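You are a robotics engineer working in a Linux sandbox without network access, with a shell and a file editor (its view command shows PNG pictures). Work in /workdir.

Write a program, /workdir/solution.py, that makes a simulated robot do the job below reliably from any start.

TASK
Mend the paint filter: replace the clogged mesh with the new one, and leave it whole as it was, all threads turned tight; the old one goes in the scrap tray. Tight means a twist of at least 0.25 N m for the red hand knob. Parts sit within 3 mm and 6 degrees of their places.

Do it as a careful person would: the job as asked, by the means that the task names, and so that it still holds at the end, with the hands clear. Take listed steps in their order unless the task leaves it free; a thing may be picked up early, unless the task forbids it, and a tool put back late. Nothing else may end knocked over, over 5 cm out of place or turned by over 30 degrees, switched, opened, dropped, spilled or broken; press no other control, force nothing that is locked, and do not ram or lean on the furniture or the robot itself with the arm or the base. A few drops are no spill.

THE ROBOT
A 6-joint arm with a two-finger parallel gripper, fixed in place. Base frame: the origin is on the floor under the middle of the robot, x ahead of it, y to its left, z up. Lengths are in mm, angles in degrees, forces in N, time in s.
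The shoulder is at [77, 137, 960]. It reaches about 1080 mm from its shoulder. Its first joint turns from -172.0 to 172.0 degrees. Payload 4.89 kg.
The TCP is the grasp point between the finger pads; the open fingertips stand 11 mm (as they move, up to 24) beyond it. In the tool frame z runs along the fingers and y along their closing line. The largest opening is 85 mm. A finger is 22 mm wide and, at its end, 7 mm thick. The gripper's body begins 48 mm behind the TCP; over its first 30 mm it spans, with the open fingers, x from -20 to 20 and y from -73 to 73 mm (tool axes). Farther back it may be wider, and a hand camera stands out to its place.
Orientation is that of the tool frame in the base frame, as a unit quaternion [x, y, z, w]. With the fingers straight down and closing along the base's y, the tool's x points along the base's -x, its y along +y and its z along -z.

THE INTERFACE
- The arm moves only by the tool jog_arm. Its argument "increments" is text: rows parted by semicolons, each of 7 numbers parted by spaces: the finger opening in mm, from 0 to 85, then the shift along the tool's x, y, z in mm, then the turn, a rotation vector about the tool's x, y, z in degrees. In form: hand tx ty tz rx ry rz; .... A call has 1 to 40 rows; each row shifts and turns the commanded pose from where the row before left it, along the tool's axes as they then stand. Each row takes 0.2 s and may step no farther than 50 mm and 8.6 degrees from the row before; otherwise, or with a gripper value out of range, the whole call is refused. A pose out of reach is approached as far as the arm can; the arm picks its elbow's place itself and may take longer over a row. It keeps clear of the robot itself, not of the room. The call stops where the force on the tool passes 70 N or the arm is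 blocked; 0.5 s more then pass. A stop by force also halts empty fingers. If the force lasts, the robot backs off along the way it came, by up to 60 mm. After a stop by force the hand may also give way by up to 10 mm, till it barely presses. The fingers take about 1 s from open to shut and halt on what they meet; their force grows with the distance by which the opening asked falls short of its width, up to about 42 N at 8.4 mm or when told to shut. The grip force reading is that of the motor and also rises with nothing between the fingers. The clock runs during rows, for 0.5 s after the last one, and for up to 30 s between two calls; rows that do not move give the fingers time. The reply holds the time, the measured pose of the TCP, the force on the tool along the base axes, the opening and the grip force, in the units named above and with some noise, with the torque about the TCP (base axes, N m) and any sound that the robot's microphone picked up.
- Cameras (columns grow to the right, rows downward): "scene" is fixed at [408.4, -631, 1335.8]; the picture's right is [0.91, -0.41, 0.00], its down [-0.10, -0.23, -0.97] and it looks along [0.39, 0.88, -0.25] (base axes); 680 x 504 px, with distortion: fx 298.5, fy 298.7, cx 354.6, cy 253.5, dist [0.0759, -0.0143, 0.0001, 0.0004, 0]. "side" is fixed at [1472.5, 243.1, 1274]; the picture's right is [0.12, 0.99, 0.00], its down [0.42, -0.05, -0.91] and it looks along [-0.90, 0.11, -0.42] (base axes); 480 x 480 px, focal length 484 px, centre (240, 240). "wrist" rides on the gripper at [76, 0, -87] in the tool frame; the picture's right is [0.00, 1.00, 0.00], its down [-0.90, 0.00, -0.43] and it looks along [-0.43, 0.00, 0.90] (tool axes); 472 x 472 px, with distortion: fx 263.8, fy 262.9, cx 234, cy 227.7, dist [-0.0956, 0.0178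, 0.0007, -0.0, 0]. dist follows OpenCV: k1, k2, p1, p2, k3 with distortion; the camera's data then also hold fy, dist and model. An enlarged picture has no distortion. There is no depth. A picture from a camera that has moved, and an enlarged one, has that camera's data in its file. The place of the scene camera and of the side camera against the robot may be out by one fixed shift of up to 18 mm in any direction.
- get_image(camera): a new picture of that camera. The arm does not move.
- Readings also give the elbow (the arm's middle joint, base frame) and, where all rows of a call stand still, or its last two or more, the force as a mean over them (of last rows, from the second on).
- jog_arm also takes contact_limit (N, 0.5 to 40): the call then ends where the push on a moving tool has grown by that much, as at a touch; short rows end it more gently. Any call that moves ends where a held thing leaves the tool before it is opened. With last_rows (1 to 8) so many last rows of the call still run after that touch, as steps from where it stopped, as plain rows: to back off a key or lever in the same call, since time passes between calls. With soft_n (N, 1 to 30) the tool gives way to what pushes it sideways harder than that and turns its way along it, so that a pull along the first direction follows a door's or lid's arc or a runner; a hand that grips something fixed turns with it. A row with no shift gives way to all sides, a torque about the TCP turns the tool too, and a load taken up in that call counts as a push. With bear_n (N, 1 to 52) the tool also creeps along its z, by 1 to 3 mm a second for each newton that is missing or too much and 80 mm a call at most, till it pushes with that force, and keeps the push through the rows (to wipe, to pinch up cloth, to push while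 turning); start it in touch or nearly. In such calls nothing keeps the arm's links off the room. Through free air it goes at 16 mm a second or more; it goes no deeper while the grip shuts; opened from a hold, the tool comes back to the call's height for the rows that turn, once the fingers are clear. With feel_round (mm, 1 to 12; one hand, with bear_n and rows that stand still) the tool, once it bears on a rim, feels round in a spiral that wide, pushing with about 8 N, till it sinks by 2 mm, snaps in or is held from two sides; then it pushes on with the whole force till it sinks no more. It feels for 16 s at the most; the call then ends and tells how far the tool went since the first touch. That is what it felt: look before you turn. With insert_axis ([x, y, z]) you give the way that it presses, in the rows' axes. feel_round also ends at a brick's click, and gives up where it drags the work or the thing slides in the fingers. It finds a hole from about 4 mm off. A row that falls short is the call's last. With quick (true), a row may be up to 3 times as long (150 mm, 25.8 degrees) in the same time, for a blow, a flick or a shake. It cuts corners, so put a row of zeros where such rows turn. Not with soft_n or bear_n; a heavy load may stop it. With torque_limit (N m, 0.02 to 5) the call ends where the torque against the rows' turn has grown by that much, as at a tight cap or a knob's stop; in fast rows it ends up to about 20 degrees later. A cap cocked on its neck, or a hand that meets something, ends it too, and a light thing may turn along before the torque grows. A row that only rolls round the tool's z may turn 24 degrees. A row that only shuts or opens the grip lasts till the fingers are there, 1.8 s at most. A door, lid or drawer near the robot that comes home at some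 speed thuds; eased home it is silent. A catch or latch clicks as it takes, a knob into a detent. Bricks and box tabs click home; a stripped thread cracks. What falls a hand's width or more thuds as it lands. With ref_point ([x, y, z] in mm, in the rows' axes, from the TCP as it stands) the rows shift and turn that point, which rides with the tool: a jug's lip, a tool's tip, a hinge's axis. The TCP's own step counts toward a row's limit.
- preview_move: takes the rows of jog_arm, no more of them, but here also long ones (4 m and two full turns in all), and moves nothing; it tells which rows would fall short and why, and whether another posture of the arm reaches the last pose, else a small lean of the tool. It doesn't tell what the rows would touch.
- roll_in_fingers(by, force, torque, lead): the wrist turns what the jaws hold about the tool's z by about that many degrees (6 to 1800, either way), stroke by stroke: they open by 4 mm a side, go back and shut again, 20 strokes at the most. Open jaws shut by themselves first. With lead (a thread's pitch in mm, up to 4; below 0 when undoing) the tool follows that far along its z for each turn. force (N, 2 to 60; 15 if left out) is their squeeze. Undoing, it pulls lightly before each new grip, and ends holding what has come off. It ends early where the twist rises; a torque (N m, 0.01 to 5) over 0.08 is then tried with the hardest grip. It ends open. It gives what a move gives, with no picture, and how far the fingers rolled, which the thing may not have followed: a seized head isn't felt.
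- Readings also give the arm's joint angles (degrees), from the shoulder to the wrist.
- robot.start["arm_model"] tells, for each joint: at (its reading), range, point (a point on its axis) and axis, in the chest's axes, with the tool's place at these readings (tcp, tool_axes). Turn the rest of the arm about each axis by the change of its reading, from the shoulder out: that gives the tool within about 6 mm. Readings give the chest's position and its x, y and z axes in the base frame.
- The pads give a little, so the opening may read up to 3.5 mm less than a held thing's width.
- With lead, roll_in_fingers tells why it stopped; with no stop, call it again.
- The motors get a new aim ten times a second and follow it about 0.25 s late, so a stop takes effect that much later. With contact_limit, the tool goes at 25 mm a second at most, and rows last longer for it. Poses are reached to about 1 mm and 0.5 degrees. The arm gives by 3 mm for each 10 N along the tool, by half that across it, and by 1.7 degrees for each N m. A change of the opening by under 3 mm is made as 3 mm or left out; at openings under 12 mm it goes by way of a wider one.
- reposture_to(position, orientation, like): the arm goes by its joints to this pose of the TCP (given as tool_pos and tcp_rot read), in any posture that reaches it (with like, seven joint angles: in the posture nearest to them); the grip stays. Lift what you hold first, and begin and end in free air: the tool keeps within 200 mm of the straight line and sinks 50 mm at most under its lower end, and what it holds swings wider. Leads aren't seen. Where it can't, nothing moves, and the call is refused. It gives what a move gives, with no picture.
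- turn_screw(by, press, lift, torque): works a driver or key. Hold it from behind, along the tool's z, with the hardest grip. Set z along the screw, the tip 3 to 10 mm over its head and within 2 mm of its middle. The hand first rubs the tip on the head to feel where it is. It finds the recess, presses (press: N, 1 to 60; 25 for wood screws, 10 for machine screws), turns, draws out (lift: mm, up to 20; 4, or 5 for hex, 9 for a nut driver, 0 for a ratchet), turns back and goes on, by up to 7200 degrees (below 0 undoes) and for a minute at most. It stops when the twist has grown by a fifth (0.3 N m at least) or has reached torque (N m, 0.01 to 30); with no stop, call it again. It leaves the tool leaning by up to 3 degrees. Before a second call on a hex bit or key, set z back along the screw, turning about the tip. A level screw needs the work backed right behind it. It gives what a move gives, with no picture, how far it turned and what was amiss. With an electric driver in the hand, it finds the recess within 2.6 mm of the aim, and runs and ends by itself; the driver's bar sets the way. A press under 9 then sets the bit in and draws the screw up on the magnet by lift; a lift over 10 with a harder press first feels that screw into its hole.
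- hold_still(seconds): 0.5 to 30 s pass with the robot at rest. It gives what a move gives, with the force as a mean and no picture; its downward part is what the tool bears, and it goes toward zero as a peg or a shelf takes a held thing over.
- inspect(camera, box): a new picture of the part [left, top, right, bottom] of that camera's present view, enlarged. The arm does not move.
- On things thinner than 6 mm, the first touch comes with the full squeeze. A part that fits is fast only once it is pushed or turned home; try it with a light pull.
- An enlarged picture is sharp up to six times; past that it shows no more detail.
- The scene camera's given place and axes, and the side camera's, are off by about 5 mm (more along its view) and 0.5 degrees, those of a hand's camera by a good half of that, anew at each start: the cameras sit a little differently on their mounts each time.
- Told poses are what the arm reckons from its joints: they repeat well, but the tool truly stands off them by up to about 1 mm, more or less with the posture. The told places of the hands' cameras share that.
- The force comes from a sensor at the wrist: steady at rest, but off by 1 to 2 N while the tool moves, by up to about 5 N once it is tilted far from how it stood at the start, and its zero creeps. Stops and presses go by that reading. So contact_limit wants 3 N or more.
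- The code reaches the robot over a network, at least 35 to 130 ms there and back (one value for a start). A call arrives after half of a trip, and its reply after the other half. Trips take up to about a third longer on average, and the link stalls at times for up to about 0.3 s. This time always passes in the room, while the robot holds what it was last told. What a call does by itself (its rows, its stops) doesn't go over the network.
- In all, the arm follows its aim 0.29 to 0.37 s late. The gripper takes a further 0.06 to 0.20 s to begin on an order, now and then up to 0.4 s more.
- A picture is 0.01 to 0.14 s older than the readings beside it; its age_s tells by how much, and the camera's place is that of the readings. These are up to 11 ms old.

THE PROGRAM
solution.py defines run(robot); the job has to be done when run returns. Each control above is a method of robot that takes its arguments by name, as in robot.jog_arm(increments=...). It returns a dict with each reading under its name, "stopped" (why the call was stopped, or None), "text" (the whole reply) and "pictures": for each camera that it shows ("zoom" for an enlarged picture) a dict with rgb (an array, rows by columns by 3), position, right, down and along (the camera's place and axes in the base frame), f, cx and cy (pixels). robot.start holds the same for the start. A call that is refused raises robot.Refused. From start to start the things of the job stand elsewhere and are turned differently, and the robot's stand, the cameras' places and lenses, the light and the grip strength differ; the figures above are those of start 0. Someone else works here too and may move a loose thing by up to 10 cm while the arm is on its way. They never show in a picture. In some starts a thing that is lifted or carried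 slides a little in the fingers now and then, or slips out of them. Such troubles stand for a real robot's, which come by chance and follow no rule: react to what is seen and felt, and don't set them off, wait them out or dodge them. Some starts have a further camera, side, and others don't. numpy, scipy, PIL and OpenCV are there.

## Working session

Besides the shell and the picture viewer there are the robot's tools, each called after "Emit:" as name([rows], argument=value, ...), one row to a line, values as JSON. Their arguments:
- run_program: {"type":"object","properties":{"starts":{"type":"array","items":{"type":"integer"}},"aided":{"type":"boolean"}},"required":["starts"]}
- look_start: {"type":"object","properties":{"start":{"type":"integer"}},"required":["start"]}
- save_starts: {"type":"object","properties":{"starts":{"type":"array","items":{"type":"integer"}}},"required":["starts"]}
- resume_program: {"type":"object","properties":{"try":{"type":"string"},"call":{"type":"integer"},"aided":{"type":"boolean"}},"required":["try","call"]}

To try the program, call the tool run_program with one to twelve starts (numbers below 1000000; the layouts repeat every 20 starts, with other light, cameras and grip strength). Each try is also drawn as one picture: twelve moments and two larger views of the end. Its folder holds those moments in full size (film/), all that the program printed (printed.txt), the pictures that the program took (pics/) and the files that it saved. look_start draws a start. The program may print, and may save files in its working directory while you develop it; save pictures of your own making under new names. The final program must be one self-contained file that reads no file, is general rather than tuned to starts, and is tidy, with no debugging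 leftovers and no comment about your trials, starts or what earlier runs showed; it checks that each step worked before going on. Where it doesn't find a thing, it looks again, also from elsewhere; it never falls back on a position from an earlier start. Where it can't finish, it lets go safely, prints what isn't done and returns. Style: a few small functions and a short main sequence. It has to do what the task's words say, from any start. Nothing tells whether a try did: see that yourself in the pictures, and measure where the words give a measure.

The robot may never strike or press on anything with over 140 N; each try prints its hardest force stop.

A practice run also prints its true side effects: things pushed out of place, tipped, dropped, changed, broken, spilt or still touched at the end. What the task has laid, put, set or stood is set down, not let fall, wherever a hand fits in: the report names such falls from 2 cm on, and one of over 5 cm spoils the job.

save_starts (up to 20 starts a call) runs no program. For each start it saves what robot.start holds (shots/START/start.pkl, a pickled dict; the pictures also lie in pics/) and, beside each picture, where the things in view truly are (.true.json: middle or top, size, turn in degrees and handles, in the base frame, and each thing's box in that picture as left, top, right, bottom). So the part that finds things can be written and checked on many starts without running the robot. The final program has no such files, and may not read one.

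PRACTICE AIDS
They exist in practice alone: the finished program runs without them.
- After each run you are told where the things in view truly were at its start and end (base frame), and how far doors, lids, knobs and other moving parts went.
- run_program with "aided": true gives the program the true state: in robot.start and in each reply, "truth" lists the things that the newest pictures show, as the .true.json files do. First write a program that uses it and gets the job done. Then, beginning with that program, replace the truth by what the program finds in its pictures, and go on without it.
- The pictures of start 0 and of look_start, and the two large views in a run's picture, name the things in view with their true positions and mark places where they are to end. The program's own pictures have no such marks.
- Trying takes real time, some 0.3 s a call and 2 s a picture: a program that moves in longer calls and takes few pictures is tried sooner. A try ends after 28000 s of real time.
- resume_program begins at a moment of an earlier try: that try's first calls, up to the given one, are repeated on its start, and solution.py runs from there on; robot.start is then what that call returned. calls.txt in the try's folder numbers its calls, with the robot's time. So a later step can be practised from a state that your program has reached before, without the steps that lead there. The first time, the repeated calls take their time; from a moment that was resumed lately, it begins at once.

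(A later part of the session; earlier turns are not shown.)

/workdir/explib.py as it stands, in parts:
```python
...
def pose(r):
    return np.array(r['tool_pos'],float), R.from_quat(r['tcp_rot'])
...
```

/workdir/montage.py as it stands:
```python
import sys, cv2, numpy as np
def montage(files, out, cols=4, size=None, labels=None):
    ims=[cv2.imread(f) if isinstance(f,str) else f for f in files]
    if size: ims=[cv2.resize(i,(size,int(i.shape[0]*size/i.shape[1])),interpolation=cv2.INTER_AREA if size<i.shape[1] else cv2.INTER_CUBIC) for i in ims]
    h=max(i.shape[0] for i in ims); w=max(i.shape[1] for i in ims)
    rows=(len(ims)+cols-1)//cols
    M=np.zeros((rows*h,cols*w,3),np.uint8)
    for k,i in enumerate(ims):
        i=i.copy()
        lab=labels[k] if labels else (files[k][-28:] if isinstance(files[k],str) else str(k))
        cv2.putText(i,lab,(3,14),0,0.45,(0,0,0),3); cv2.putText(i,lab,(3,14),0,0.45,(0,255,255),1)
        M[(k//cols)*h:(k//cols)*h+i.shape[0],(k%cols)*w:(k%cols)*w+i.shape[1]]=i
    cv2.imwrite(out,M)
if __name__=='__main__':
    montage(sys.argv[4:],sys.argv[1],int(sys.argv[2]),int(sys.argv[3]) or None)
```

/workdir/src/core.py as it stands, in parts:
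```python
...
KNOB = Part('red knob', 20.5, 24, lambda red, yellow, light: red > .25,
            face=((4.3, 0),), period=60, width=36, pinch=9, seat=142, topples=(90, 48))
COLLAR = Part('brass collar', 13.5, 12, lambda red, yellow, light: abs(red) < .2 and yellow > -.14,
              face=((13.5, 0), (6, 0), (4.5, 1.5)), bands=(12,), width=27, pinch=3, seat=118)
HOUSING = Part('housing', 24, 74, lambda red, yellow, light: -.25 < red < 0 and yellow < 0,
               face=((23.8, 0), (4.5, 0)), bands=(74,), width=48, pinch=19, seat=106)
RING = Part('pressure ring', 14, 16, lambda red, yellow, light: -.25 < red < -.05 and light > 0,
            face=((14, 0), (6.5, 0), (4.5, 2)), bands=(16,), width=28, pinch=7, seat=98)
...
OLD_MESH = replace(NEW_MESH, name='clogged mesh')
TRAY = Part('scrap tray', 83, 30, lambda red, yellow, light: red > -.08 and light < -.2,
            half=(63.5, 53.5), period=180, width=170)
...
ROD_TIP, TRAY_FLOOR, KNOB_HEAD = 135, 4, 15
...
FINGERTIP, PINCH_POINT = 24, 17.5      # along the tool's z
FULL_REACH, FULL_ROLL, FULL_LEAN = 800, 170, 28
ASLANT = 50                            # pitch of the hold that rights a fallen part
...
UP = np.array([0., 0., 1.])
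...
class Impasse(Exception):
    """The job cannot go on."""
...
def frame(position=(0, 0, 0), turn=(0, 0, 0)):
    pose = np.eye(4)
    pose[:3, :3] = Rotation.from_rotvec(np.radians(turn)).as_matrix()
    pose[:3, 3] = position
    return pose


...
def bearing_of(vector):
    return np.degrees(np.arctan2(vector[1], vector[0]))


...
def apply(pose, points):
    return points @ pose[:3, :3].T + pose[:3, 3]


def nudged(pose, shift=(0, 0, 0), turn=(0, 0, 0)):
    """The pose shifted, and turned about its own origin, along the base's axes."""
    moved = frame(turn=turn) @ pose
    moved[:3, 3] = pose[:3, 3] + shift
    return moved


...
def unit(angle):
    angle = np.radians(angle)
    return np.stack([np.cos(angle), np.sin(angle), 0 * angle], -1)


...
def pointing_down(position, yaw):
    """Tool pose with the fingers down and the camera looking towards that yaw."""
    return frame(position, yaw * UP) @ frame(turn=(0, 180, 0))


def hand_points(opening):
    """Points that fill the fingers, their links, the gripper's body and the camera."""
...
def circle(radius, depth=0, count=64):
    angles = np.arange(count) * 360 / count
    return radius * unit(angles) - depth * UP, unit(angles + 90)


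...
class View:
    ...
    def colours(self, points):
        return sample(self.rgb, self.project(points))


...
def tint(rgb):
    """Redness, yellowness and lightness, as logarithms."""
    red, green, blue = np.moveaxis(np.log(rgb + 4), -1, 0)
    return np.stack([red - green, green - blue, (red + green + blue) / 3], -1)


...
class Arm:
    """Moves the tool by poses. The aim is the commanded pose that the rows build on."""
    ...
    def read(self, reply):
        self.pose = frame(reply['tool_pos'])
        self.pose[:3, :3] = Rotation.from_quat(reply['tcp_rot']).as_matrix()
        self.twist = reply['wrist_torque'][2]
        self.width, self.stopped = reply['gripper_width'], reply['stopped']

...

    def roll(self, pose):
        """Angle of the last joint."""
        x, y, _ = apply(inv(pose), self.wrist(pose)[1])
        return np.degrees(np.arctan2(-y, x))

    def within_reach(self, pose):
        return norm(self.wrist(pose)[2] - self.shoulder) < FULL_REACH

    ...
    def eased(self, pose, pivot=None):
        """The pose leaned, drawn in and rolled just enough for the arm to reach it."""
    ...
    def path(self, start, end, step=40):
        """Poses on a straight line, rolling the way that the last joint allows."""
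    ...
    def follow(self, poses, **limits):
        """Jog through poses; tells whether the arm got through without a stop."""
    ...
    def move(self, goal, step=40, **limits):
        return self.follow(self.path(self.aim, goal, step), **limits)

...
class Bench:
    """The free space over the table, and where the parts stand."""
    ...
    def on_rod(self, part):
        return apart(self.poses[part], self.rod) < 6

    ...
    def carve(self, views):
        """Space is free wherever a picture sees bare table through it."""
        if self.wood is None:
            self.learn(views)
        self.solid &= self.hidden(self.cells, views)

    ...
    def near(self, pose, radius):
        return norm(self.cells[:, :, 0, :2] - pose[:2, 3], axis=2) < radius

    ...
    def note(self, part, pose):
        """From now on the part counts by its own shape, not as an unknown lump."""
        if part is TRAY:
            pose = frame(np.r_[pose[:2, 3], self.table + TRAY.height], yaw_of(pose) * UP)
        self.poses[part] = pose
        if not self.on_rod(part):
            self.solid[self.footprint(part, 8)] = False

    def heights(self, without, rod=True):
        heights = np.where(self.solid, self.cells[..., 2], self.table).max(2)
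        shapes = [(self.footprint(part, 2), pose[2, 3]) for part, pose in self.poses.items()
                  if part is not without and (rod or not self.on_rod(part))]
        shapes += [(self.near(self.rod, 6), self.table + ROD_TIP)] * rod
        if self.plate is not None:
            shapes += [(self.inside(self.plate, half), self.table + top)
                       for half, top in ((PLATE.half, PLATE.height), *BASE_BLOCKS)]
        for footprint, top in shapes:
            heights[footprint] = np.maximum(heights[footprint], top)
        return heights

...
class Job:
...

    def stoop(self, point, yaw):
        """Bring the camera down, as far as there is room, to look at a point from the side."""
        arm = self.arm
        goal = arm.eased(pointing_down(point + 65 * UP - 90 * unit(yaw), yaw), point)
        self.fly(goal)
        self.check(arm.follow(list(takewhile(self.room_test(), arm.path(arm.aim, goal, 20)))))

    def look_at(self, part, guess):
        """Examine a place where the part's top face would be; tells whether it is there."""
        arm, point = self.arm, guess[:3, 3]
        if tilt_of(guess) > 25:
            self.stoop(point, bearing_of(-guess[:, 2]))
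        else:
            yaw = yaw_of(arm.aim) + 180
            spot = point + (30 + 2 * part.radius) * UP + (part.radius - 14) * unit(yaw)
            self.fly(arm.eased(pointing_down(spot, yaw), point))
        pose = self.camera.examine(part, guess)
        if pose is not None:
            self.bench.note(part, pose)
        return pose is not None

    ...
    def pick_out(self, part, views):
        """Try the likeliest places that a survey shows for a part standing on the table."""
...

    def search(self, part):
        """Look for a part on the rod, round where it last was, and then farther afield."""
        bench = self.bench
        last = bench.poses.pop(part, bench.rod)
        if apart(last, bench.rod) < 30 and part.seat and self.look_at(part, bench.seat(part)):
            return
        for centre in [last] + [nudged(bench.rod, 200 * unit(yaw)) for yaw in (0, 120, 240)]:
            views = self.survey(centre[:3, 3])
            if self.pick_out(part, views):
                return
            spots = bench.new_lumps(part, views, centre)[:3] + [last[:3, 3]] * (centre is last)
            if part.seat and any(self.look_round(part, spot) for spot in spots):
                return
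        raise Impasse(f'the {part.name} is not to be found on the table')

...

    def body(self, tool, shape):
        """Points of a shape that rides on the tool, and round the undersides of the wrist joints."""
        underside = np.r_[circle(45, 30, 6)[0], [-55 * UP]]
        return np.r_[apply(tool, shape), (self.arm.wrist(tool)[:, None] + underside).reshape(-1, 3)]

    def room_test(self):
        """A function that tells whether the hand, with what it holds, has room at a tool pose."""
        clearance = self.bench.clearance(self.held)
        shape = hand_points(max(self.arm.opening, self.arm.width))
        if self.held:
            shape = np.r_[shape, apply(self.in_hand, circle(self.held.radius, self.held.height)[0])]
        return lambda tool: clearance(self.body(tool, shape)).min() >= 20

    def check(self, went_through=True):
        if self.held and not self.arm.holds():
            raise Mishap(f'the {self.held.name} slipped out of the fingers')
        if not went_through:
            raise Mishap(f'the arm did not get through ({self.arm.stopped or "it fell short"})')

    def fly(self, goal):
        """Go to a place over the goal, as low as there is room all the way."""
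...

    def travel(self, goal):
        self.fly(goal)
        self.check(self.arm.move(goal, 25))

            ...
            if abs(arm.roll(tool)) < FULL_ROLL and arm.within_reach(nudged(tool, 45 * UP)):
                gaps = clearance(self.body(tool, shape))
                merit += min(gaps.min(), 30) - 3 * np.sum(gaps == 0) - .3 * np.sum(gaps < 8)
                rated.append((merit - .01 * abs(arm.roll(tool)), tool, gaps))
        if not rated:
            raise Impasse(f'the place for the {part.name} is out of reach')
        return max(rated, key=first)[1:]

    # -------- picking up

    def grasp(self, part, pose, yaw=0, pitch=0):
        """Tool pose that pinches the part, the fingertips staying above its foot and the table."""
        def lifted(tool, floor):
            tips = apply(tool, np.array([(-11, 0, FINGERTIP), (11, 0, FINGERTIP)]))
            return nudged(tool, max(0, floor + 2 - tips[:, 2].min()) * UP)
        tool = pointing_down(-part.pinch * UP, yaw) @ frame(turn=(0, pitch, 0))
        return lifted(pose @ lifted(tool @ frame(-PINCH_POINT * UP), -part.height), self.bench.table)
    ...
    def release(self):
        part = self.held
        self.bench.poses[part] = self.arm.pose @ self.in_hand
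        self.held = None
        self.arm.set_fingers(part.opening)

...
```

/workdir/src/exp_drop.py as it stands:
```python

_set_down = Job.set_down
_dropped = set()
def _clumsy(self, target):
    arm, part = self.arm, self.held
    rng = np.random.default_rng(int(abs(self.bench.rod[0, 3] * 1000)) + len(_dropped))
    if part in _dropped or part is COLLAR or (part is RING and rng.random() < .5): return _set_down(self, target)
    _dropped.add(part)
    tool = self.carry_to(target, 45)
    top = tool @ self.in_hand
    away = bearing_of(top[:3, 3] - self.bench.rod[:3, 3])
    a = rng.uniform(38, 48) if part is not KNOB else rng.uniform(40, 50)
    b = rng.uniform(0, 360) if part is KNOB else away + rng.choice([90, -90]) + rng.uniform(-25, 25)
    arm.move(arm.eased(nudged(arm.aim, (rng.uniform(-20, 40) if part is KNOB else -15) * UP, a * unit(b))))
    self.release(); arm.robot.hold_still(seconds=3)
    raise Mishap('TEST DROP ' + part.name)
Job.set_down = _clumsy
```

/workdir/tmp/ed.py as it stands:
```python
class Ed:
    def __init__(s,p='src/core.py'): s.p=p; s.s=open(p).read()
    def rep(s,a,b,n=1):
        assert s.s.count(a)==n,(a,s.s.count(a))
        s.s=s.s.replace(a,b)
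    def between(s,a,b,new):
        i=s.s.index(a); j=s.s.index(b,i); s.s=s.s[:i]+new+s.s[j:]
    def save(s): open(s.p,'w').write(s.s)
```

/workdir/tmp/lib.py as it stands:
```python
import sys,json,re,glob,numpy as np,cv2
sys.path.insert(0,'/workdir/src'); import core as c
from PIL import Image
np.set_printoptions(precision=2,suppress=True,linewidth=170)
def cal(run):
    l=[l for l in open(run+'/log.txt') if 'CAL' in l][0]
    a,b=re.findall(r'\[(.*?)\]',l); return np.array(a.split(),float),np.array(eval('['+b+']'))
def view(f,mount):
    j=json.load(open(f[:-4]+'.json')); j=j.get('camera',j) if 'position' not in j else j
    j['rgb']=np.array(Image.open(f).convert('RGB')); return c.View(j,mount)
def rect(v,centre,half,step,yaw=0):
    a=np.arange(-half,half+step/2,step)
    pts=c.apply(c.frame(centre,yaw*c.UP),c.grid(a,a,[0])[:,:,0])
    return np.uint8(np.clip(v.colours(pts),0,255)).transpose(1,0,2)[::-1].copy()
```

```bash
cd /workdir && cat > tmp/e5.py <<'E'
import sys; sys.path.insert(0,'tmp')
from ed import Ed
e=Ed()
e.rep('''    def roll(self, pose):''','''    def underside(self, pose):
        """Points round the undersides of the wrist joints and of the forearm's lower half."""
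        wrist = self.wrist(pose)
        back = self.shoulder - wrist[2]
        span = norm(back)
        rise = np.arccos(min(1, (FOREARM ** 2 + span ** 2 - UPPER_ARM ** 2) / (2 * FOREARM * span)))
        forearm = apply(frame(turn=np.degrees(rise) * unit(bearing_of(back) - 90)), back / span)
        centres = np.r_[wrist, wrist[2] + np.outer((70, 140, 210), forearm)]
        return (centres[:, None] + np.r_[circle(45, 30, 6)[0], [-55 * UP]]).reshape(-1, 3)

    def roll(self, pose):''')
e.rep("FULL_REACH, FULL_ROLL","UPPER_ARM, FOREARM = 425, 390\nFULL_REACH, FULL_ROLL")
e.between("    def body(self","    def check(",'''    def room_test(self):
        """A function that tells whether the arm, with what it holds, has room at a tool pose."""
        arm, clearance = self.arm, self.bench.clearance(self.held)
        shape = hand_points(max(arm.opening, arm.width))
        if self.held:
            shape = np.r_[shape, apply(self.in_hand, circle(self.held.radius, self.held.height)[0])]
        return lambda tool: clearance(np.r_[apply(tool, shape), arm.underside(tool)]).min() >= 20

''')
e.between("    def travel(self","    # -------- picking up",'''    def near(self, goal):
        """Fly over the goal, and come down as far as there is room."""
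        self.fly(goal)
        way = takewhile(self.room_test(), self.arm.path(self.arm.aim, goal, 25))
        self.check(self.arm.follow(list(way)))

    def travel(self, goal):
        self.near(goal)
        self.check(self.arm.move(goal, 5, contact_limit=6))

    def roomiest(self, part, options, rod=True):
        """Of (tool pose, merit) options, the best that the arm reaches, and the hand's gaps there."""
        arm, clearance = self.arm, self.bench.clearance(part, rod)
        shape, rated = hand_points(part.opening), []
        for tool, merit in options:
            if (abs(arm.roll(tool)) < FULL_ROLL and arm.within_reach(nudged(tool, 45 * UP))
                    and clearance(arm.underside(tool)).min() > 15):
                gaps = clearance(apply(tool, shape))
                merit += min(gaps.min(), 30) - 3 * np.sum(gaps == 0) - .3 * np.sum(gaps < 8)
                rated.append((merit - .01 * abs(arm.roll(tool)), tool, gaps))
        if not rated:
            raise Impasse(f'the place for the {part.name} is out of reach')
        return max(rated, key=first)[1:]

''')
e.rep("    def near(self, goal):","    def approach(self, goal):")
e.rep("        self.near(goal)","        self.approach(goal)")
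e.between("    def stoop(self","    def look_at(",'''    def stoop(self, point, yaw):
        """Bring the camera down to look at a point from the side."""
        self.approach(self.arm.eased(pointing_down(point + 65 * UP - 90 * unit(yaw), yaw), point))

''')
e.rep('''    def search(self, part):''','''    def spot_paint(self, views):
        """Tells whether the clogged mesh, which its paint gives away, lies in the tray."""
        bench = self.bench
        cells = bench.cells[bench.footprint(TRAY, -5), 4]
        redness = np.median([tint(view.colours(cells)) - bench.wood for view in views], 0)[:, 0]
        paint = cells[redness > .25]
        if len(paint) > 15:
            bench.note(OLD_MESH, frame(paint.mean(0), (0, 90, 0)) @ frame(OLD_MESH.height / 2 * UP))
        return len(paint) > 15

    def search(self, part):''')
e.rep('''            if self.pick_out(part, views):
                return
            spots''','''            if self.pick_out(part, views) or part is OLD_MESH and self.spot_paint(views):
                return
            spots''')
e.rep('''        for footprint, top in shapes:
''','''        if TRAY in self.poses and without is not TRAY:
            inner = self.footprint(TRAY, -8)
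            shapes += [(self.footprint(TRAY, 2) & ~inner, self.table + TRAY.height),
                       (inner, self.table + TRAY_FLOOR)]
        for footprint, top in shapes:
''')
e.rep("if part is not without and (rod or not self.on_rod(part))]","if part not in (without, TRAY) and (rod or not self.on_rod(part))]")
e.rep("if TRAY in self.poses and without is not TRAY:","if TRAY in self.poses:")
e.save()
E
python3 tmp/e5.py; cat > tmp/t14.py <<'E'
import sys; sys.path.insert(0,'tmp')
from lib import *
from core import *
class R:
    start={'chest position':[0,0,960],'tool_pos':[555.3,73.3,1070],'tcp_rot':[0,1,0,0],'wrist_torque':[0,0,0],'gripper_width':85,'stopped':None}
a=Arm(R()); u=a.underside(a.pose).reshape(6,7,3)[:,-1]+55*UP; print(u, u[2]+(u[3]-u[2])/70*390)
import types
for r,t in (('runs/018_start1',(852,349,-14)),('runs/018_start5',(789,624,-20))):
    k,mount=cal(r); b=Bench(frame(k)); ws=sorted(glob.glob(r+'/pics/*_wrist.png'))
    b.carve([view(f,mount) for f in ws[3:11]]); b.note(TRAY,frame((t[0],t[1],765),t[2]*UP))
    j=Job.__new__(Job); j.bench=b
    for i in (-32,-24,-16,-8,3): print(j.spot_paint([view(f,mount) for f in ws[i:][:8]]),apply(b.poses[OLD_MESH],-25*UP))
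E
python3 tmp/t14.py; sed -i 's/a = rng.uniform(38, 48) if part is not KNOB/a = rng.uniform(44, 50) if part is not KNOB/; s/if part is KNOB else -15) \* UP/if part is KNOB else -30 if part is HOUSING else -15) * UP/' src/exp_drop.py; python3 - <<'E'
s=open('/workdir/src/exp_drop.py').read()
s=s.replace("    self.release();","    if part is HOUSING: arm.move(arm.eased(nudged(arm.aim, -5 * UP, 12 * unit(b))), contact_limit=5)\n    self.release();")
s=s.replace("part is COLLAR or (part is RING and rng.random() < .5)","part in (COLLAR, RING) or (part is KNOB and rng.random() < .5)")
open('/workdir/src/exp_drop.py','w').write(s)
E
cat src/core.py src/exp_drop.py src/debug.py > solution.py
```

```text
[[ 555.3    73.3  1312.  ]
 [ 456.04   85.46 1312.  ]
 [ 439.87  -46.55 1312.  ]
 [ 371.61  -38.19 1325.1 ]
 [ 303.36  -29.82 1338.21]
 [ 235.11  -21.46 1351.31]] [  59.6     0.05 1385.  ]
False [659.1 375.1 792.8]
False [659.1 375.1 792.8]
False [659.1 375.1 792.8]
False [659.1 375.1 792.8]
False [659.1 375.1 792.8]
False [608.6 524.7 791.9]
False [608.6 524.7 791.9]
False [608.6 524.7 791.9]
False [608.6 524.7 791.9]
False [608.6 524.7 791.9]
```

```bash
cd /workdir && cat >> tmp/t14.py <<'E'
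    vs=[view(f,mount) for f in ws[-32:][:8]]
    cells=b.cells[b.footprint(TRAY,-5),4]
    red=np.median([tint(v.colours(cells))-b.wood for v in vs],0)[:,0]; print(np.sort(red)[::-1][:80:4])
import os; os.system('python3 montage.py tmp/m.png 4 380 '+' '.join(ws[-32:][:4]))
E
python3 tmp/t14.py | tail -14
```

```text
 [ 303.36  -29.82 1338.21]
 [ 235.11  -21.46 1351.31]] [  59.6     0.05 1385.  ]
False [659.1 375.1 792.8]
False [659.1 375.1 792.8]
False [659.1 375.1 792.8]
False [659.1 375.1 792.8]
False [659.1 375.1 792.8]
[0.3  0.27 0.24 0.24 0.23 0.22 0.21 0.2  0.19 0.18 0.17 0.16 0.15 0.14 0.14 0.13 0.12 0.11 0.1  0.09]
False [608.6 524.7 791.9]
False [608.6 524.7 791.9]
False [608.6 524.7 791.9]
False [608.6 524.7 791.9]
False [608.6 524.7 791.9]
[0.29 0.26 0.25 0.24 0.24 0.23 0.22 0.22 0.22 0.21 0.21 0.2  0.19 0.18 0.16 0.16 0.15 0.14 0.13 0.12]
```

View /workdir/tmp/m.png

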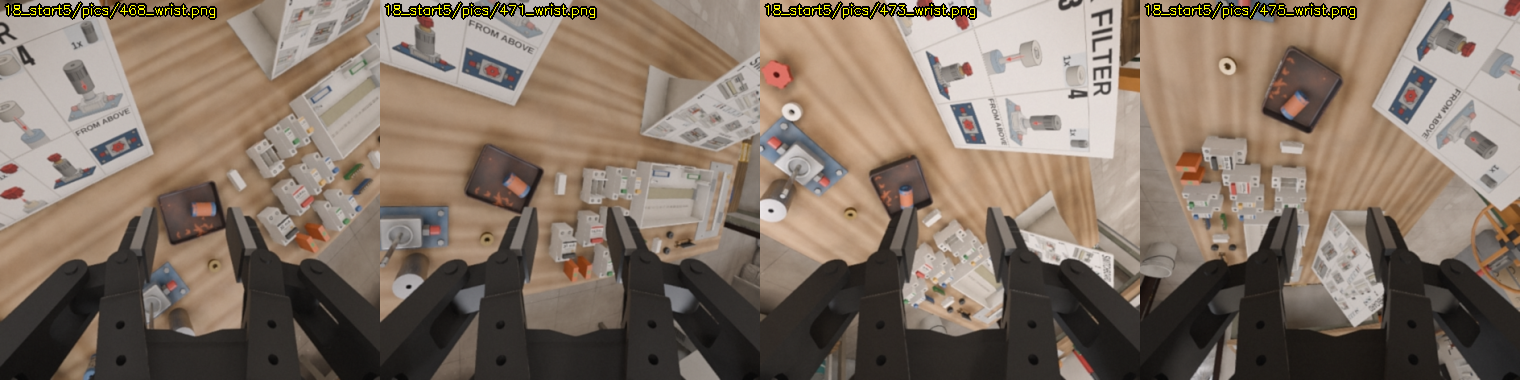

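```bash
cd /workdir && cat > tmp/t15.py <<'E'
import sys; sys.path.insert(0,'tmp')
from lib import *
from core import *
def stat(b,vs):
    cells=b.cells[b.footprint(TRAY,-5),4]
    t=np.median([tint(v.colours(cells))-b.wood for v in vs],0)
    return [int(((t[:,0]>r)&(t[:,2]>l)).sum()) for r,l in ((.1,-.3),(.1,-.2),(.15,-.3),(.2,-1),(.15,-1))]
for r in sorted(glob.glob('runs/018_*')+glob.glob('runs/016_start2*')):
    k,mount=cal(r); b=Bench(frame(k)); ws=sorted(glob.glob(r+'/pics/*_wrist.png'))
    L=open(r+'/log.txt').read()
    m=re.search(r'SEE scrap tray ok \[(.*?)\].*?(yaw (\S+)|turn \[(.*?)\])',L)
    yaw=float(m.group(3) or m.group(4).split()[2])
    vs=[view(f,mount) for f in ws[3:11]]
    b.carve(vs); b.note(TRAY,frame(np.array(m.group(1).split(),float),yaw*UP))
    print(r,stat(b,vs),*([stat(b,[view(f,mount) for f in ws[i:][:8]]) for i in (-32,-24)] if r[-9:] in('18_start1','18_start5') else []))
E
python3 tmp/t15.py
```

```text
runs/016_start20 [0, 0, 0, 7, 16]
runs/016_start21 [0, 0, 0, 6, 13]
runs/016_start22 [0, 0, 0, 4, 15]
runs/016_start23 [0, 0, 0, 9, 22]
runs/016_start24 [1, 0, 1, 8, 17]
runs/016_start25 [0, 0, 0, 1, 10]
runs/016_start26 [0, 0, 0, 10, 18]
runs/016_start27 [0, 0, 0, 7, 18]
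runs/016_start28 [0, 0, 0, 13, 28]
runs/016_start29 [0, 0, 0, 7, 14]
runs/018_start0 [0, 0, 0, 7, 18]
runs/018_start1 [0, 0, 0, 1, 9] [31, 25, 30, 27, 50] [34, 26, 33, 27, 52]
runs/018_start11 [1, 0, 0, 7, 20]
runs/018_start13 [0, 0, 0, 2, 11]
runs/018_start3 [0, 0, 0, 10, 17]
runs/018_start5 [0, 0, 0, 8, 16] [35, 30, 30, 47, 64] [36, 30, 31, 42, 56]
runs/018_start6 [0, 0, 0, 5, 14]
runs/018_start9 [0, 0, 0, 4, 11]
```

```bash
cd /workdir && cat > tmp/e6.py <<'E'
import sys; sys.path.insert(0,'tmp')
from ed import Ed
e=Ed()
e.between("    def spot_paint(self","    def search(",'''    def spot_paint(self, views):
        """Tells whether the clogged mesh lies in the tray, where its paint shows bright."""
        bench = self.bench
        cells = bench.cells[bench.footprint(TRAY, -5), 4]
        red, _, light = np.median([tint(view.colours(cells)) - bench.wood for view in views], 0).T
        paint = cells[(red > .1) & (light > -.3)]
        if len(paint) > 12:
            bench.note(OLD_MESH, frame(paint.mean(0), (0, 90, 0)) @ frame(OLD_MESH.height / 2 * UP))
        return len(paint) > 12

''')
e.save()
E
python3 tmp/e6.py; cat src/core.py src/exp_drop.py src/debug.py > solution.py
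```

```text
(no output)
```

Emit:
run_program(starts=[1,2,4,7,8,10,12,31], aided=true)

```text
start 1: the program ran to its end; ended at 1067 s after 515 calls; force stops 0; side effects: none; picture: runs/019_start1/film.png
truly, at the start (base frame, mm): new mesh middle [589.0, 519.0, 760.0], turned -92.0 degrees; filter housing middle [660.0, 375.0, 804.0], turned 0.0 degrees; brass seal collar middle [660.0, 375.0, 847.0], turned 0.0 degrees; red hand knob middle [660.0, 375.0, 865.0], turned 0.0 degrees; scrap tray top [852.0, 349.0, 739.0], turned -14.0 degrees
truly, at the end (base frame, mm): new mesh middle [660.0, 375.0, 792.0], turned -137.0 degrees; filter housing middle [660.0, 375.0, 804.0], turned -8.0 degrees; brass seal collar middle [660.0, 375.0, 847.0], turned 0.0 degrees; red hand knob middle [660.0, 375.0, 865.0], turned -97.0 degrees; clogged mesh middle [867.0, 347.0, 754.0], turned -174.0 degrees; scrap tray top [852.0, 349.0, 739.0], turned -14.0 degrees; steel upright middle [400.0, 400.0, 827.0], turned 0.0 degrees; scrap tray middle [852.0, 349.0, 750.0], turned -14.0 degrees; steel upright middle [400.0, 310.0, 827.0], turned 0.0 degrees; leaflet middle [766.0, 674.0, 868.0], turned -7.0 degrees; rock wool slab middle [355.0, 510.0, 826.0], turned 0.0 degrees; steel upright middle [310.0, 400.0, 827.0], turned 0.0 degrees; black leakage switch middle [978.0, 330.0, 772.0], turned 0.0 degrees; steel upright middle [310.0, 310.0, 827.0], turned 0.0 degrees; white blanking piece middle [965.0, 470.0, 746.0], turned 0.0 degrees; upright socket box middle [305.0, 238.0, 790.0], turned 0.0 degrees
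Looking again: TEST DROP red knob.
Looking again: the housing slipped out of the fingers.
Looking again: TEST DROP clogged mesh.
Looking again: the red knob is not where it was.
Looking again: the red knob slipped out of the fingers.

start 2: the program ran to its end; ended at 1210 s after 551 calls; force stops 0; side effects: none; picture: runs/019_start2/film.png
truly, at the start (base frame, mm): new mesh middle [585.0, 461.0, 760.0], turned 89.0 degrees; filter housing middle [710.0, 475.0, 804.0], turned 0.0 degrees; brass seal collar middle [710.0, 475.0, 847.0], turned 0.0 degrees; red hand knob middle [710.0, 475.0, 865.0], turned 0.0 degrees; scrap tray top [820.0, 616.0, 739.0], turned -3.0 degrees; steel upright middle [360.0, 410.0, 827.0], turned 0.0 degrees; steel upright middle [360.0, 500.0, 827.0], turned 0.0 degrees; steel upright middle [450.0, 410.0, 827.0], turned 0.0 degrees; steel upright middle [450.0, 500.0, 827.0], turned 0.0 degrees; rock wool slab middle [405.0, 610.0, 826.0], turned 0.0 degrees; upright socket box middle [355.0, 338.0, 790.0], turned 0.0 degrees
truly, at the end (base frame, mm): new mesh middle [710.0, 474.0, 792.0], turned 11.0 degrees; filter housing middle [710.0, 475.0, 804.0], turned -137.0 degrees; brass seal collar middle [710.0, 475.0, 847.0], turned -1.0 degrees; red hand knob middle [710.0, 475.0, 865.0], turned 86.0 degrees; clogged mesh middle [810.0, 609.0, 754.0], turned -151.0 degrees; scrap tray top [820.0, 616.0, 739.0], turned -3.0 degrees; scrap tray middle [820.0, 616.0, 750.0], turned -3.0 degrees; steel upright middle [450.0, 500.0, 827.0], turned 0.0 degrees; steel upright middle [450.0, 410.0, 827.0], turned 0.0 degrees; leaflet middle [769.0, 803.0, 868.0], turned -1.0 degrees; rock wool slab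 middle [405.0, 610.0, 826.0], turned 0.0 degrees; steel upright middle [360.0, 500.0, 827.0], turned 0.0 degrees; black leakage switch middle [1028.0, 430.0, 772.0], turned 0.0 degrees; steel upright middle [360.0, 410.0, 827.0], turned 0.0 degrees; white blanking piece middle [1015.0, 570.0, 746.0], turned 0.0 degrees; upright socket box middle [355.0, 338.0, 790.0], turned 0.0 degrees
Looking again: TEST DROP red knob.
Looking again: TEST DROP housing.
Looking again: TEST DROP clogged mesh.
Looking again: the new mesh is not where it was.

start 4: the program ran to its end; ended at 940 s after 443 calls; force stops 0; side effects: none; picture: runs/019_start4/film.png
truly, at the start (base frame, mm): new mesh middle [520.0, 305.0, 760.0], turned -62.0 degrees; filter housing middle [610.0, 375.0, 804.0], turned 0.0 degrees; brass seal collar middle [610.0, 375.0, 847.0], turned 0.0 degrees; red hand knob middle [610.0, 375.0, 865.0], turned 0.0 degrees; scrap tray top [800.0, 303.0, 739.0], turned 25.0 degrees; steel upright middle [350.0, 310.0, 827.0], turned 0.0 degrees; steel upright middle [350.0, 400.0, 827.0], turned 0.0 degrees; steel upright middle [260.0, 310.0, 827.0], turned 0.0 degrees; upright socket box middle [255.0, 238.0, 790.0], turned 0.0 degrees; steel upright middle [260.0, 400.0, 827.0], turned 0.0 degrees
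truly, at the end (base frame, mm): new mesh middle [610.0, 374.0, 792.0], turned -91.0 degrees; filter housing middle [610.0, 375.0, 804.0], turned 25.0 degrees; brass seal collar middle [609.0, 375.0, 847.0], turned 15.0 degrees; red hand knob middle [610.0, 375.0, 865.0], turned 23.0 degrees; clogged mesh middle [778.0, 313.0, 764.0], turned -81.0 degrees; scrap tray top [800.0, 303.0, 739.0], turned 25.0 degrees; steel upright middle [350.0, 400.0, 827.0], turned 0.0 degrees; leaflet middle [639.0, 647.0, 868.0], turned 16.0 degrees; steel upright middle [350.0, 310.0, 827.0], turned 0.0 degrees; scrap tray middle [800.0, 303.0, 750.0], turned 25.0 degrees; rock wool slab middle [305.0, 510.0, 826.0], turned 0.0 degrees; steel upright middle [260.0, 400.0, 827.0], turned 0.0 degrees; black leakage switch middle [928.0, 330.0, 772.0], turned 0.0 degrees; steel upright middle [260.0, 310.0, 827.0], turned 0.0 degrees; white blanking piece middle [915.0, 470.0, 746.0], turned 0.0 degrees; upright socket box middle [255.0, 238.0, 790.0], turned 0.0 degrees
Looking again: TEST DROP housing.
Looking again: TEST DROP clogged mesh.

start 7: the program ran to its end; ended at 1124 s after 530 calls; force stops 0; side effects: none; picture: runs/019_start7/film.png
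truly, at the start (base frame, mm): new mesh middle [674.0, 231.0, 760.0], turned 75.0 degrees; filter housing middle [660.0, 375.0, 804.0], turned 0.0 degrees; brass seal collar middle [660.0, 375.0, 847.0], turned 0.0 degrees; red hand knob middle [660.0, 375.0, 865.0], turned 0.0 degrees; scrap tray top [841.0, 302.0, 739.0], turned -21.0 degrees; steel upright middle [400.0, 310.0, 827.0], turned 0.0 degrees
truly, at the end (base frame, mm): new mesh middle [660.0, 375.0, 792.0], turned -165.0 degrees; filter housing middle [660.0, 375.0, 804.0], turned -13.0 degrees; brass seal collar middle [661.0, 375.0, 847.0], turned 31.0 degrees; red hand knob middle [660.0, 375.0, 865.0], turned 24.0 degrees; clogged mesh middle [807.0, 328.0, 753.0], turned 174.0 degrees; scrap tray top [841.0, 303.0, 739.0], turned -21.0 degrees; steel upright middle [400.0, 400.0, 827.0], turned 0.0 degrees; scrap tray middle [841.0, 303.0, 750.0], turned -21.0 degrees; steel upright middle [400.0, 310.0, 827.0], turned 0.0 degrees; rock wool slab middle [355.0, 510.0, 826.0], turned 0.0 degrees; leaflet middle [663.0, 734.0, 868.0], turned 3.0 degrees; steel upright middle [310.0, 400.0, 827.0], turned 0.0 degrees; black leakage switch middle [978.0, 330.0, 772.0], turned 0.0 degrees; steel upright middle [310.0, 310.0, 827.0], turned 0.0 degrees; white blanking piece middle [965.0, 470.0, 746.0], turned 0.0 degrees; upright socket box middle [305.0, 238.0, 790.0], turned 0.0 degrees
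Looking again: the brass collar slipped out of the fingers.
Looking again: TEST DROP housing.
Looking again: TEST DROP clogged mesh.
Looking again: the brass collar slipped out of the fingers.
Looking again: the brass collar slipped out of the fingers.

start 8: the program ran to its end; ended at 1499 s after 699 calls; force stops 0; side effects: none; picture: runs/019_start8/film.png
truly, at the start (base frame, mm): new mesh middle [486.0, 536.0, 760.0], turned 88.0 degrees; filter housing middle [510.0, 475.0, 804.0], turned 0.0 degrees; brass seal collar middle [510.0, 475.0, 847.0], turned 0.0 degrees; red hand knob middle [510.0, 475.0, 865.0], turned 0.0 degrees; scrap tray top [661.0, 392.0, 739.0], turned 21.0 degrees
truly, at the end (base frame, mm): new mesh middle [510.0, 475.0, 792.0], turned 42.0 degrees; filter housing middle [510.0, 475.0, 804.0], turned -114.0 degrees; brass seal collar middle [510.0, 474.0, 847.0], turned -4.0 degrees; red hand knob middle [510.0, 475.0, 865.0], turned 84.0 degrees; clogged mesh middle [644.0, 366.0, 754.0], turned -52.0 degrees; scrap tray top [661.0, 392.0, 739.0], turned 21.0 degrees; scrap tray middle [661.0, 392.0, 750.0], turned 21.0 degrees; steel upright middle [250.0, 500.0, 827.0], turned 0.0 degrees; steel upright middle [250.0, 410.0, 827.0], turned 0.0 degrees; rock wool slab middle [205.0, 610.0, 826.0], turned 0.0 degrees; leaflet middle [610.0, 822.0, 868.0], turned 11.0 degrees; black leakage switch middle [828.0, 430.0, 772.0], turned 0.0 degrees; steel upright middle [160.0, 500.0, 827.0], turned 0.0 degrees; steel upright middle [160.0, 410.0, 827.0], turned 0.0 degrees; white blanking piece middle [815.0, 570.0, 746.0], turned 0.0 degrees; upright socket box middle [155.0, 338.0, 790.0],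 turned 0.0 degrees
Looking again: TEST DROP housing.
Looking again: the housing slipped out of the fingers.
Looking again: the housing slipped out of the fingers.
Looking again: the pressure ring slipped out of the fingers.
Looking again: TEST DROP clogged mesh.
Looking again: the new mesh is not where it was.
Looking again: the housing slipped out of the fingers.
Looking again: the brass collar slipped out of the fingers.

start 10: the program ran to its end; ended at 924 s after 440 calls; force stops 0; side effects: none; picture: runs/019_start10/film.png
truly, at the start (base frame, mm): new mesh middle [657.0, 338.0, 760.0], turned 9.0 degrees; filter housing middle [660.0, 475.0, 804.0], turned 0.0 degrees; brass seal collar middle [660.0, 475.0, 847.0], turned 0.0 degrees; red hand knob middle [660.0, 475.0, 865.0], turned 0.0 degrees; scrap tray top [731.0, 587.0, 739.0], turned 6.0 degrees; steel upright middle [400.0, 410.0, 827.0], turned 0.0 degrees; upright socket box middle [305.0, 338.0, 790.0], turned 0.0 degrees; steel upright middle [310.0, 410.0, 827.0], turned 0.0 degrees; steel upright middle [400.0, 500.0, 827.0], turned 0.0 degrees
truly, at the end (base frame, mm): new mesh middle [660.0, 475.0, 792.0], turned 42.0 degrees; filter housing middle [660.0, 475.0, 804.0], turned 159.0 degrees; brass seal collar middle [660.0, 475.0, 847.0], turned -45.0 degrees; red hand knob middle [660.0, 475.0, 865.0], turned 29.0 degrees; clogged mesh middle [740.0, 579.0, 764.0], turned -4.0 degrees; scrap tray top [731.0, 587.0, 739.0], turned 6.0 degrees; scrap tray middle [731.0, 587.0, 750.0], turned 6.0 degrees; steel upright middle [400.0, 500.0, 827.0], turned 0.0 degrees; steel upright middle [400.0, 410.0, 827.0], turned 0.0 degrees; rock wool slab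 middle [355.0, 610.0, 826.0], turned 0.0 degrees; leaflet middle [685.0, 827.0, 868.0], turned 2.0 degrees; steel upright middle [310.0, 500.0, 827.0], turned 0.0 degrees; black leakage switch middle [978.0, 430.0, 772.0], turned 0.0 degrees; steel upright middle [310.0, 410.0, 827.0], turned 0.0 degrees; white blanking piece middle [965.0, 570.0, 746.0], turned 0.0 degrees; upright socket box middle [305.0, 338.0, 790.0], turned 0.0 degrees
Looking again: TEST DROP housing.
Looking again: TEST DROP clogged mesh.

start 12: the program ran to its end; ended at 1402 s after 685 calls; force stops 0; side effects: ws stud0 tipped; ws stud1 tipped; ws stud0 was pushed out of place; ws stud1 was pushed out of place; picture: runs/019_start12/film.png
truly, at the start (base frame, mm): new mesh middle [505.0, 315.0, 760.0], turned 140.0 degrees; filter housing middle [510.0, 375.0, 804.0], turned 0.0 degrees; brass seal collar middle [510.0, 375.0, 847.0], turned 0.0 degrees; red hand knob middle [510.0, 375.0, 865.0], turned 0.0 degrees; scrap tray top [654.0, 445.0, 739.0], turned 32.0 degrees
truly, at the end (base frame, mm): new mesh middle [510.0, 375.0, 792.0], turned -131.0 degrees; filter housing middle [510.0, 375.0, 804.0], turned -97.0 degrees; brass seal collar middle [510.0, 375.0, 847.0], turned 105.0 degrees; red hand knob middle [510.0, 375.0, 865.0], turned -153.0 degrees; clogged mesh middle [636.0, 440.0, 764.0], turned -114.0 degrees; scrap tray top [654.0, 445.0, 739.0], turned 32.0 degrees; scrap tray middle [654.0, 445.0, 750.0], turned 32.0 degrees; steel upright middle [252.0, 401.0, 827.0], turned 4.0 degrees; rock wool slab middle [205.0, 510.0, 826.0], turned 0.0 degrees; steel upright middle [160.0, 400.0, 827.0], turned 0.0 degrees; black leakage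 switch middle [828.0, 330.0, 772.0], turned 0.0 degrees; leaflet middle [508.0, 748.0, 868.0], turned 18.0 degrees; white blanking piece middle [815.0, 470.0, 746.0], turned 0.0 degrees; steel upright middle [154.0, 261.0, 787.0], turned -96.0 degrees; upright socket box middle [154.0, 213.0, 790.0], turned 3.0 degrees; orange surge cartridge middle [865.0, 250.0, 760.0], turned 0.0 degrees
Looking again: TEST DROP red knob.
Looking again: the red knob slipped out of the fingers.
Looking again: TEST DROP housing.
Looking again: TEST DROP clogged mesh.
Looking again: the housing cannot be made out in the fingers.

start 31: the program ran to its end; ended at 349 s after 162 calls; force stops 0; side effects: none; picture: runs/019_start31/film.png
truly, at the start (base frame, mm): new mesh middle [454.0, 470.0, 760.0], turned -98.0 degrees; filter housing middle [560.0, 475.0, 804.0], turned 0.0 degrees; brass seal collar middle [560.0, 475.0, 847.0], turned 0.0 degrees; red hand knob middle [560.0, 475.0, 865.0], turned 0.0 degrees; scrap tray top [742.0, 482.0, 739.0], turned 8.0 degrees
truly, at the end (base frame, mm): new mesh middle [454.0, 470.0, 760.0], turned -98.0 degrees; filter housing middle [560.0, 475.0, 804.0], turned 0.0 degrees; brass seal collar middle [560.0, 475.0, 847.0], turned 0.0 degrees; red hand knob middle [480.0, 398.0, 747.0], turned -174.0 degrees; scrap tray top [742.0, 482.0, 739.0], turned 8.0 degrees; steel upright middle [300.0, 410.0, 827.0], turned 0.0 degrees; steel upright middle [300.0, 500.0, 827.0], turned 0.0 degrees; steel upright middle [210.0, 410.0, 827.0], turned 0.0 degrees; steel upright middle [210.0, 500.0, 827.0], turned 0.0 degrees
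Looking again: TEST DROP red knob.
Stopped, as the hand has no room at the red knob. Not done: take off the red knob; take off the brass collar; take off the housing; take off the pressure ring; scrap the clogged mesh; fit the new mesh; fit the pressure ring; fit the housing; fit the brass collar; fit the red knob; tighten the knob
```

```bash
cd /workdir && ls && wc -l src/*.py && cat build.sh && grep -n "leant\|heard\|PLAN\|TEST\|stopp" runs/019_start12/log.txt | head -80; cat runs/019_start12/printed.txt | tail -40
```

```text
aided1.py
build.sh
data.py
explib.py
mk.sh
montage.py
pics
runs
shots
solution.py
src
start0
tmp
  1138 src/core.py
   996 src/core_016.py
    63 src/debug.py
    18 src/exp_drop.py
   161 src/v1.py
  2376 total
#!/bin/bash
cd /workdir; if [ "$1" = final ]; then cp src/core.py solution.py; else cat src/core.py src/debug.py > solution.py; fi
python3 -c "import ast;ast.parse(open('solution.py').read())"
20:22 42s place_filter/feel_height/rise [510.9 375.  900.9] tilt 0.2 j6 -0.2 F [0.8 0.  1.1] T 0.01 w 0.0 stopped in row 19: the force on the tool changed by as much  
39:   PLAN red knob [511.4 374.7 885.4] roll 27 tilt 0 gap 81 inside 0
113:   PLAN red knob [482.4 480.2 767.7] roll -24 tilt 0 gap 36 inside 0
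122:## Looking again: TEST DROP red knob.
138:   PLAN red knob [537.8 542.  760.7] roll 68 tilt 50 gap 10 inside 0
147:   PLAN red knob [537.8 542.  760.7] roll 68 tilt 50 gap 10 inside 0
157:171 360s take_off/pick/rise [538.4 542.1 787.2] tilt 49.1 j6 68.6 F [0.9 1.2 0.1] T 0.16 w 23.6 stopped in row 8: the held thing left the tool; the commande 
174:   PLAN red knob [539.2 543.1 760.7] roll 70 tilt 50 gap 10 inside 0
183:   PLAN red knob [539.2 543.1 760.7] roll 70 tilt 50 gap 10 inside 0
196:   PLAN red knob [492.4 498.7 768.9] roll 166 tilt 40 gap 36 inside 0
203:226 475s take_off/park/lay_down/_clumsy/set_down/rise [491.4 499.5 769.9] tilt 39.9 j6 165.5 F [-0.7 -3.8 -2.6] T -0.12 w 36.4 stopped in row 9: the force on the tool changed by as much a 
209:   PLAN red knob [493.1 479.5 770.4] roll -24 tilt 0 gap 29 inside 0
222:   PLAN red knob [488.5 492.  768.8] roll 166 tilt 40 gap 35 inside 0
229:248 523s take_off/park/lay_down/_clumsy/set_down/rise [481.4 481.  770.1] tilt 0.2 j6 156.2 F [ 0.2 -0.2  0.4] T 0.03 w 40.8 stopped in row 11: the force on the tool changed by as much  
235:   PLAN red knob [487.9 491.  766.4] roll 166 tilt 40 gap 35 inside 0
248:   PLAN red knob [489.2 490.7 761.7] roll -11 tilt 50 gap 29 inside 0
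255:270 564s take_off/park/_clumsy/set_down/rise [485.6 491.7 762.1] tilt 49.9 j6 -11.7 F [ 0.2 -4.6 -3.8] T -0.27 w 40.8 stopped in row 9: the force on the tool changed by as much a 
261:   PLAN brass collar [511.4 374.7 867.4] roll -3 tilt 0 gap 62 inside 0
273:   PLAN brass collar [375.7 344.3 761.9] roll -119 tilt 0 gap 34 inside 0
280:290 604s take_off/park/_clumsy/set_down/rise [374.5 345.6 761.7] tilt 0.2 j6 -119.1 F [ 0.4 -0.8  0.7] T 0.01 w 26.8 stopped in row 9: the force on the tool changed by as much a 
286:   PLAN housing [511.4 374.7 839.4] roll -3 tilt 0 gap 37 inside 0
298:   PLAN housing [586.4 270.2 807.6] roll 14 tilt 0 gap 30 inside 0
308:## Looking again: TEST DROP housing.
346:   PLAN housing [599.1 277.8 774.6] roll -136 tilt 20 gap 32 inside 0
359:   PLAN housing [611.7 269.3 772.3] roll 170 tilt 40 gap 35 inside 0
367:373 782s take_off/park/lay_down/_clumsy/set_down/rise [607.3 267.2 774.7] tilt 19.9 j6 166.1 F [-0.2 -1.7 -1.3] T -0.05 w 47.2 stopped in row 10: the force on the tool changed by as much  
373:   PLAN housing [609.8 271.1 771.1] roll 169 tilt 40 gap 34 inside 0
386:   PLAN housing [596.  279.2 801.2] roll -18 tilt 50 gap 38 inside 0
393:395 824s take_off/park/_clumsy/set_down/rise [594.3 280.4 802.1] tilt 49.6 j6 -18.5 F [ 0.9 -4.1 -3.2] T -0.36 w 47.2 stopped in row 10: the force on the tool changed by as much  
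399:   PLAN pressure ring [511.4 374.7 843.4] roll -3 tilt 0 gap 38 inside 0
411:   PLAN pressure ring [390.8 465.3 761.4] roll 11 tilt 0 gap 32 inside 0
418:415 863s take_off/park/_clumsy/set_down/rise [390.1 465.6 761.6] tilt 0.4 j6 10.7 F [0.5 0.3 1.1] T 0.03 w 28.1 stopped in row 9: the force on the tool changed by as much a 
424:   PLAN clogged mesh [511.4 374.7 826.4] roll -33 tilt 0 gap 34 inside 0
438:   PLAN clogged mesh [656.2 445.3 798.4] roll 87 tilt 0 gap 27 inside 0
447:## Looking again: TEST DROP clogged mesh.
467:   PLAN new mesh [506.  315.1 794.3] roll 82 tilt 1 gap 11 inside 0
476:   PLAN new mesh [506.  315.1 794.3] roll 82 tilt 1 gap 11 inside 0
489:   PLAN new mesh [511.9 374.  827.1] roll -3 tilt 0 gap 40 inside 0
502:   PLAN pressure ring [390.6 465.1 761.4] roll -4 tilt 0 gap 38 inside 0
515:   PLAN pressure ring [511.3 375.8 844.9] roll -3 tilt 0 gap 60 inside 0
522:517 1084s fit/slide_down/rise [511.  376.3 844.8] tilt 0.5 j6 -2.8 F [0.  0.1 0.4] T 0.01 w 26.8 stopped in row 22: the force on the tool changed by as much  
528:   PLAN housing [586.8 270.7 807.2] roll -0 tilt 0 gap 46 inside 0
541:   PLAN housing [511.8 269.7 807.1] roll -29 tilt 0 gap 40 inside 0
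546:537 1114s let_go/rise [512.  269.8 825.8] tilt 0.2 j6 -29.1 F [0.5 0.1 0.4] T 0.01 w 46.8 stopped in row 4: the force on the tool changed by as much a 
551:   PLAN housing [511.3 268.3 807.3] roll 16 tilt 0 gap 30 inside 0
564:   PLAN housing [511.8 375.  839.1] roll -3 tilt 0 gap 50 inside 0
578:   PLAN brass collar [376.8 344.6 761.3] roll -14 tilt 0 gap 35 inside 0
591:   PLAN brass collar [511.5 375.7 868. ] roll -3 tilt 0 gap 80 inside 0
604:   PLAN red knob [480.3 480.1 767.7] roll 67 tilt 1 gap 30 inside 0
617:   PLAN red knob [511.3 374.1 892.8] roll 27 tilt 0 gap 105 inside 0
625:602 1231s fit/slide_down/rise [511.1 375.1 887.8] tilt 0.3 j6 26.6 F [0.3 0.  0.7] T 0.01 w 36.4 stopped in row 7: the force on the tool changed by as much a 
631:   PLAN red knob [511.4 375.  892.5] roll 27 tilt 0 gap 105 inside 0
687:662 1367s tighten/run_down/turn_knob/spin [511.  373.3 884. ] tilt 0.5 j6 -91.2 F [0.5 0.7 0.7] T -0.13 w 36.9 stopped in row 7: the torque grew by the amount asked; the c 
Looking again: TEST DROP red knob.
Looking again: the red knob slipped out of the fingers.
Looking again: TEST DROP housing.
Looking again: TEST DROP clogged mesh.
Looking again: the housing cannot be made out in the fingers.
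```

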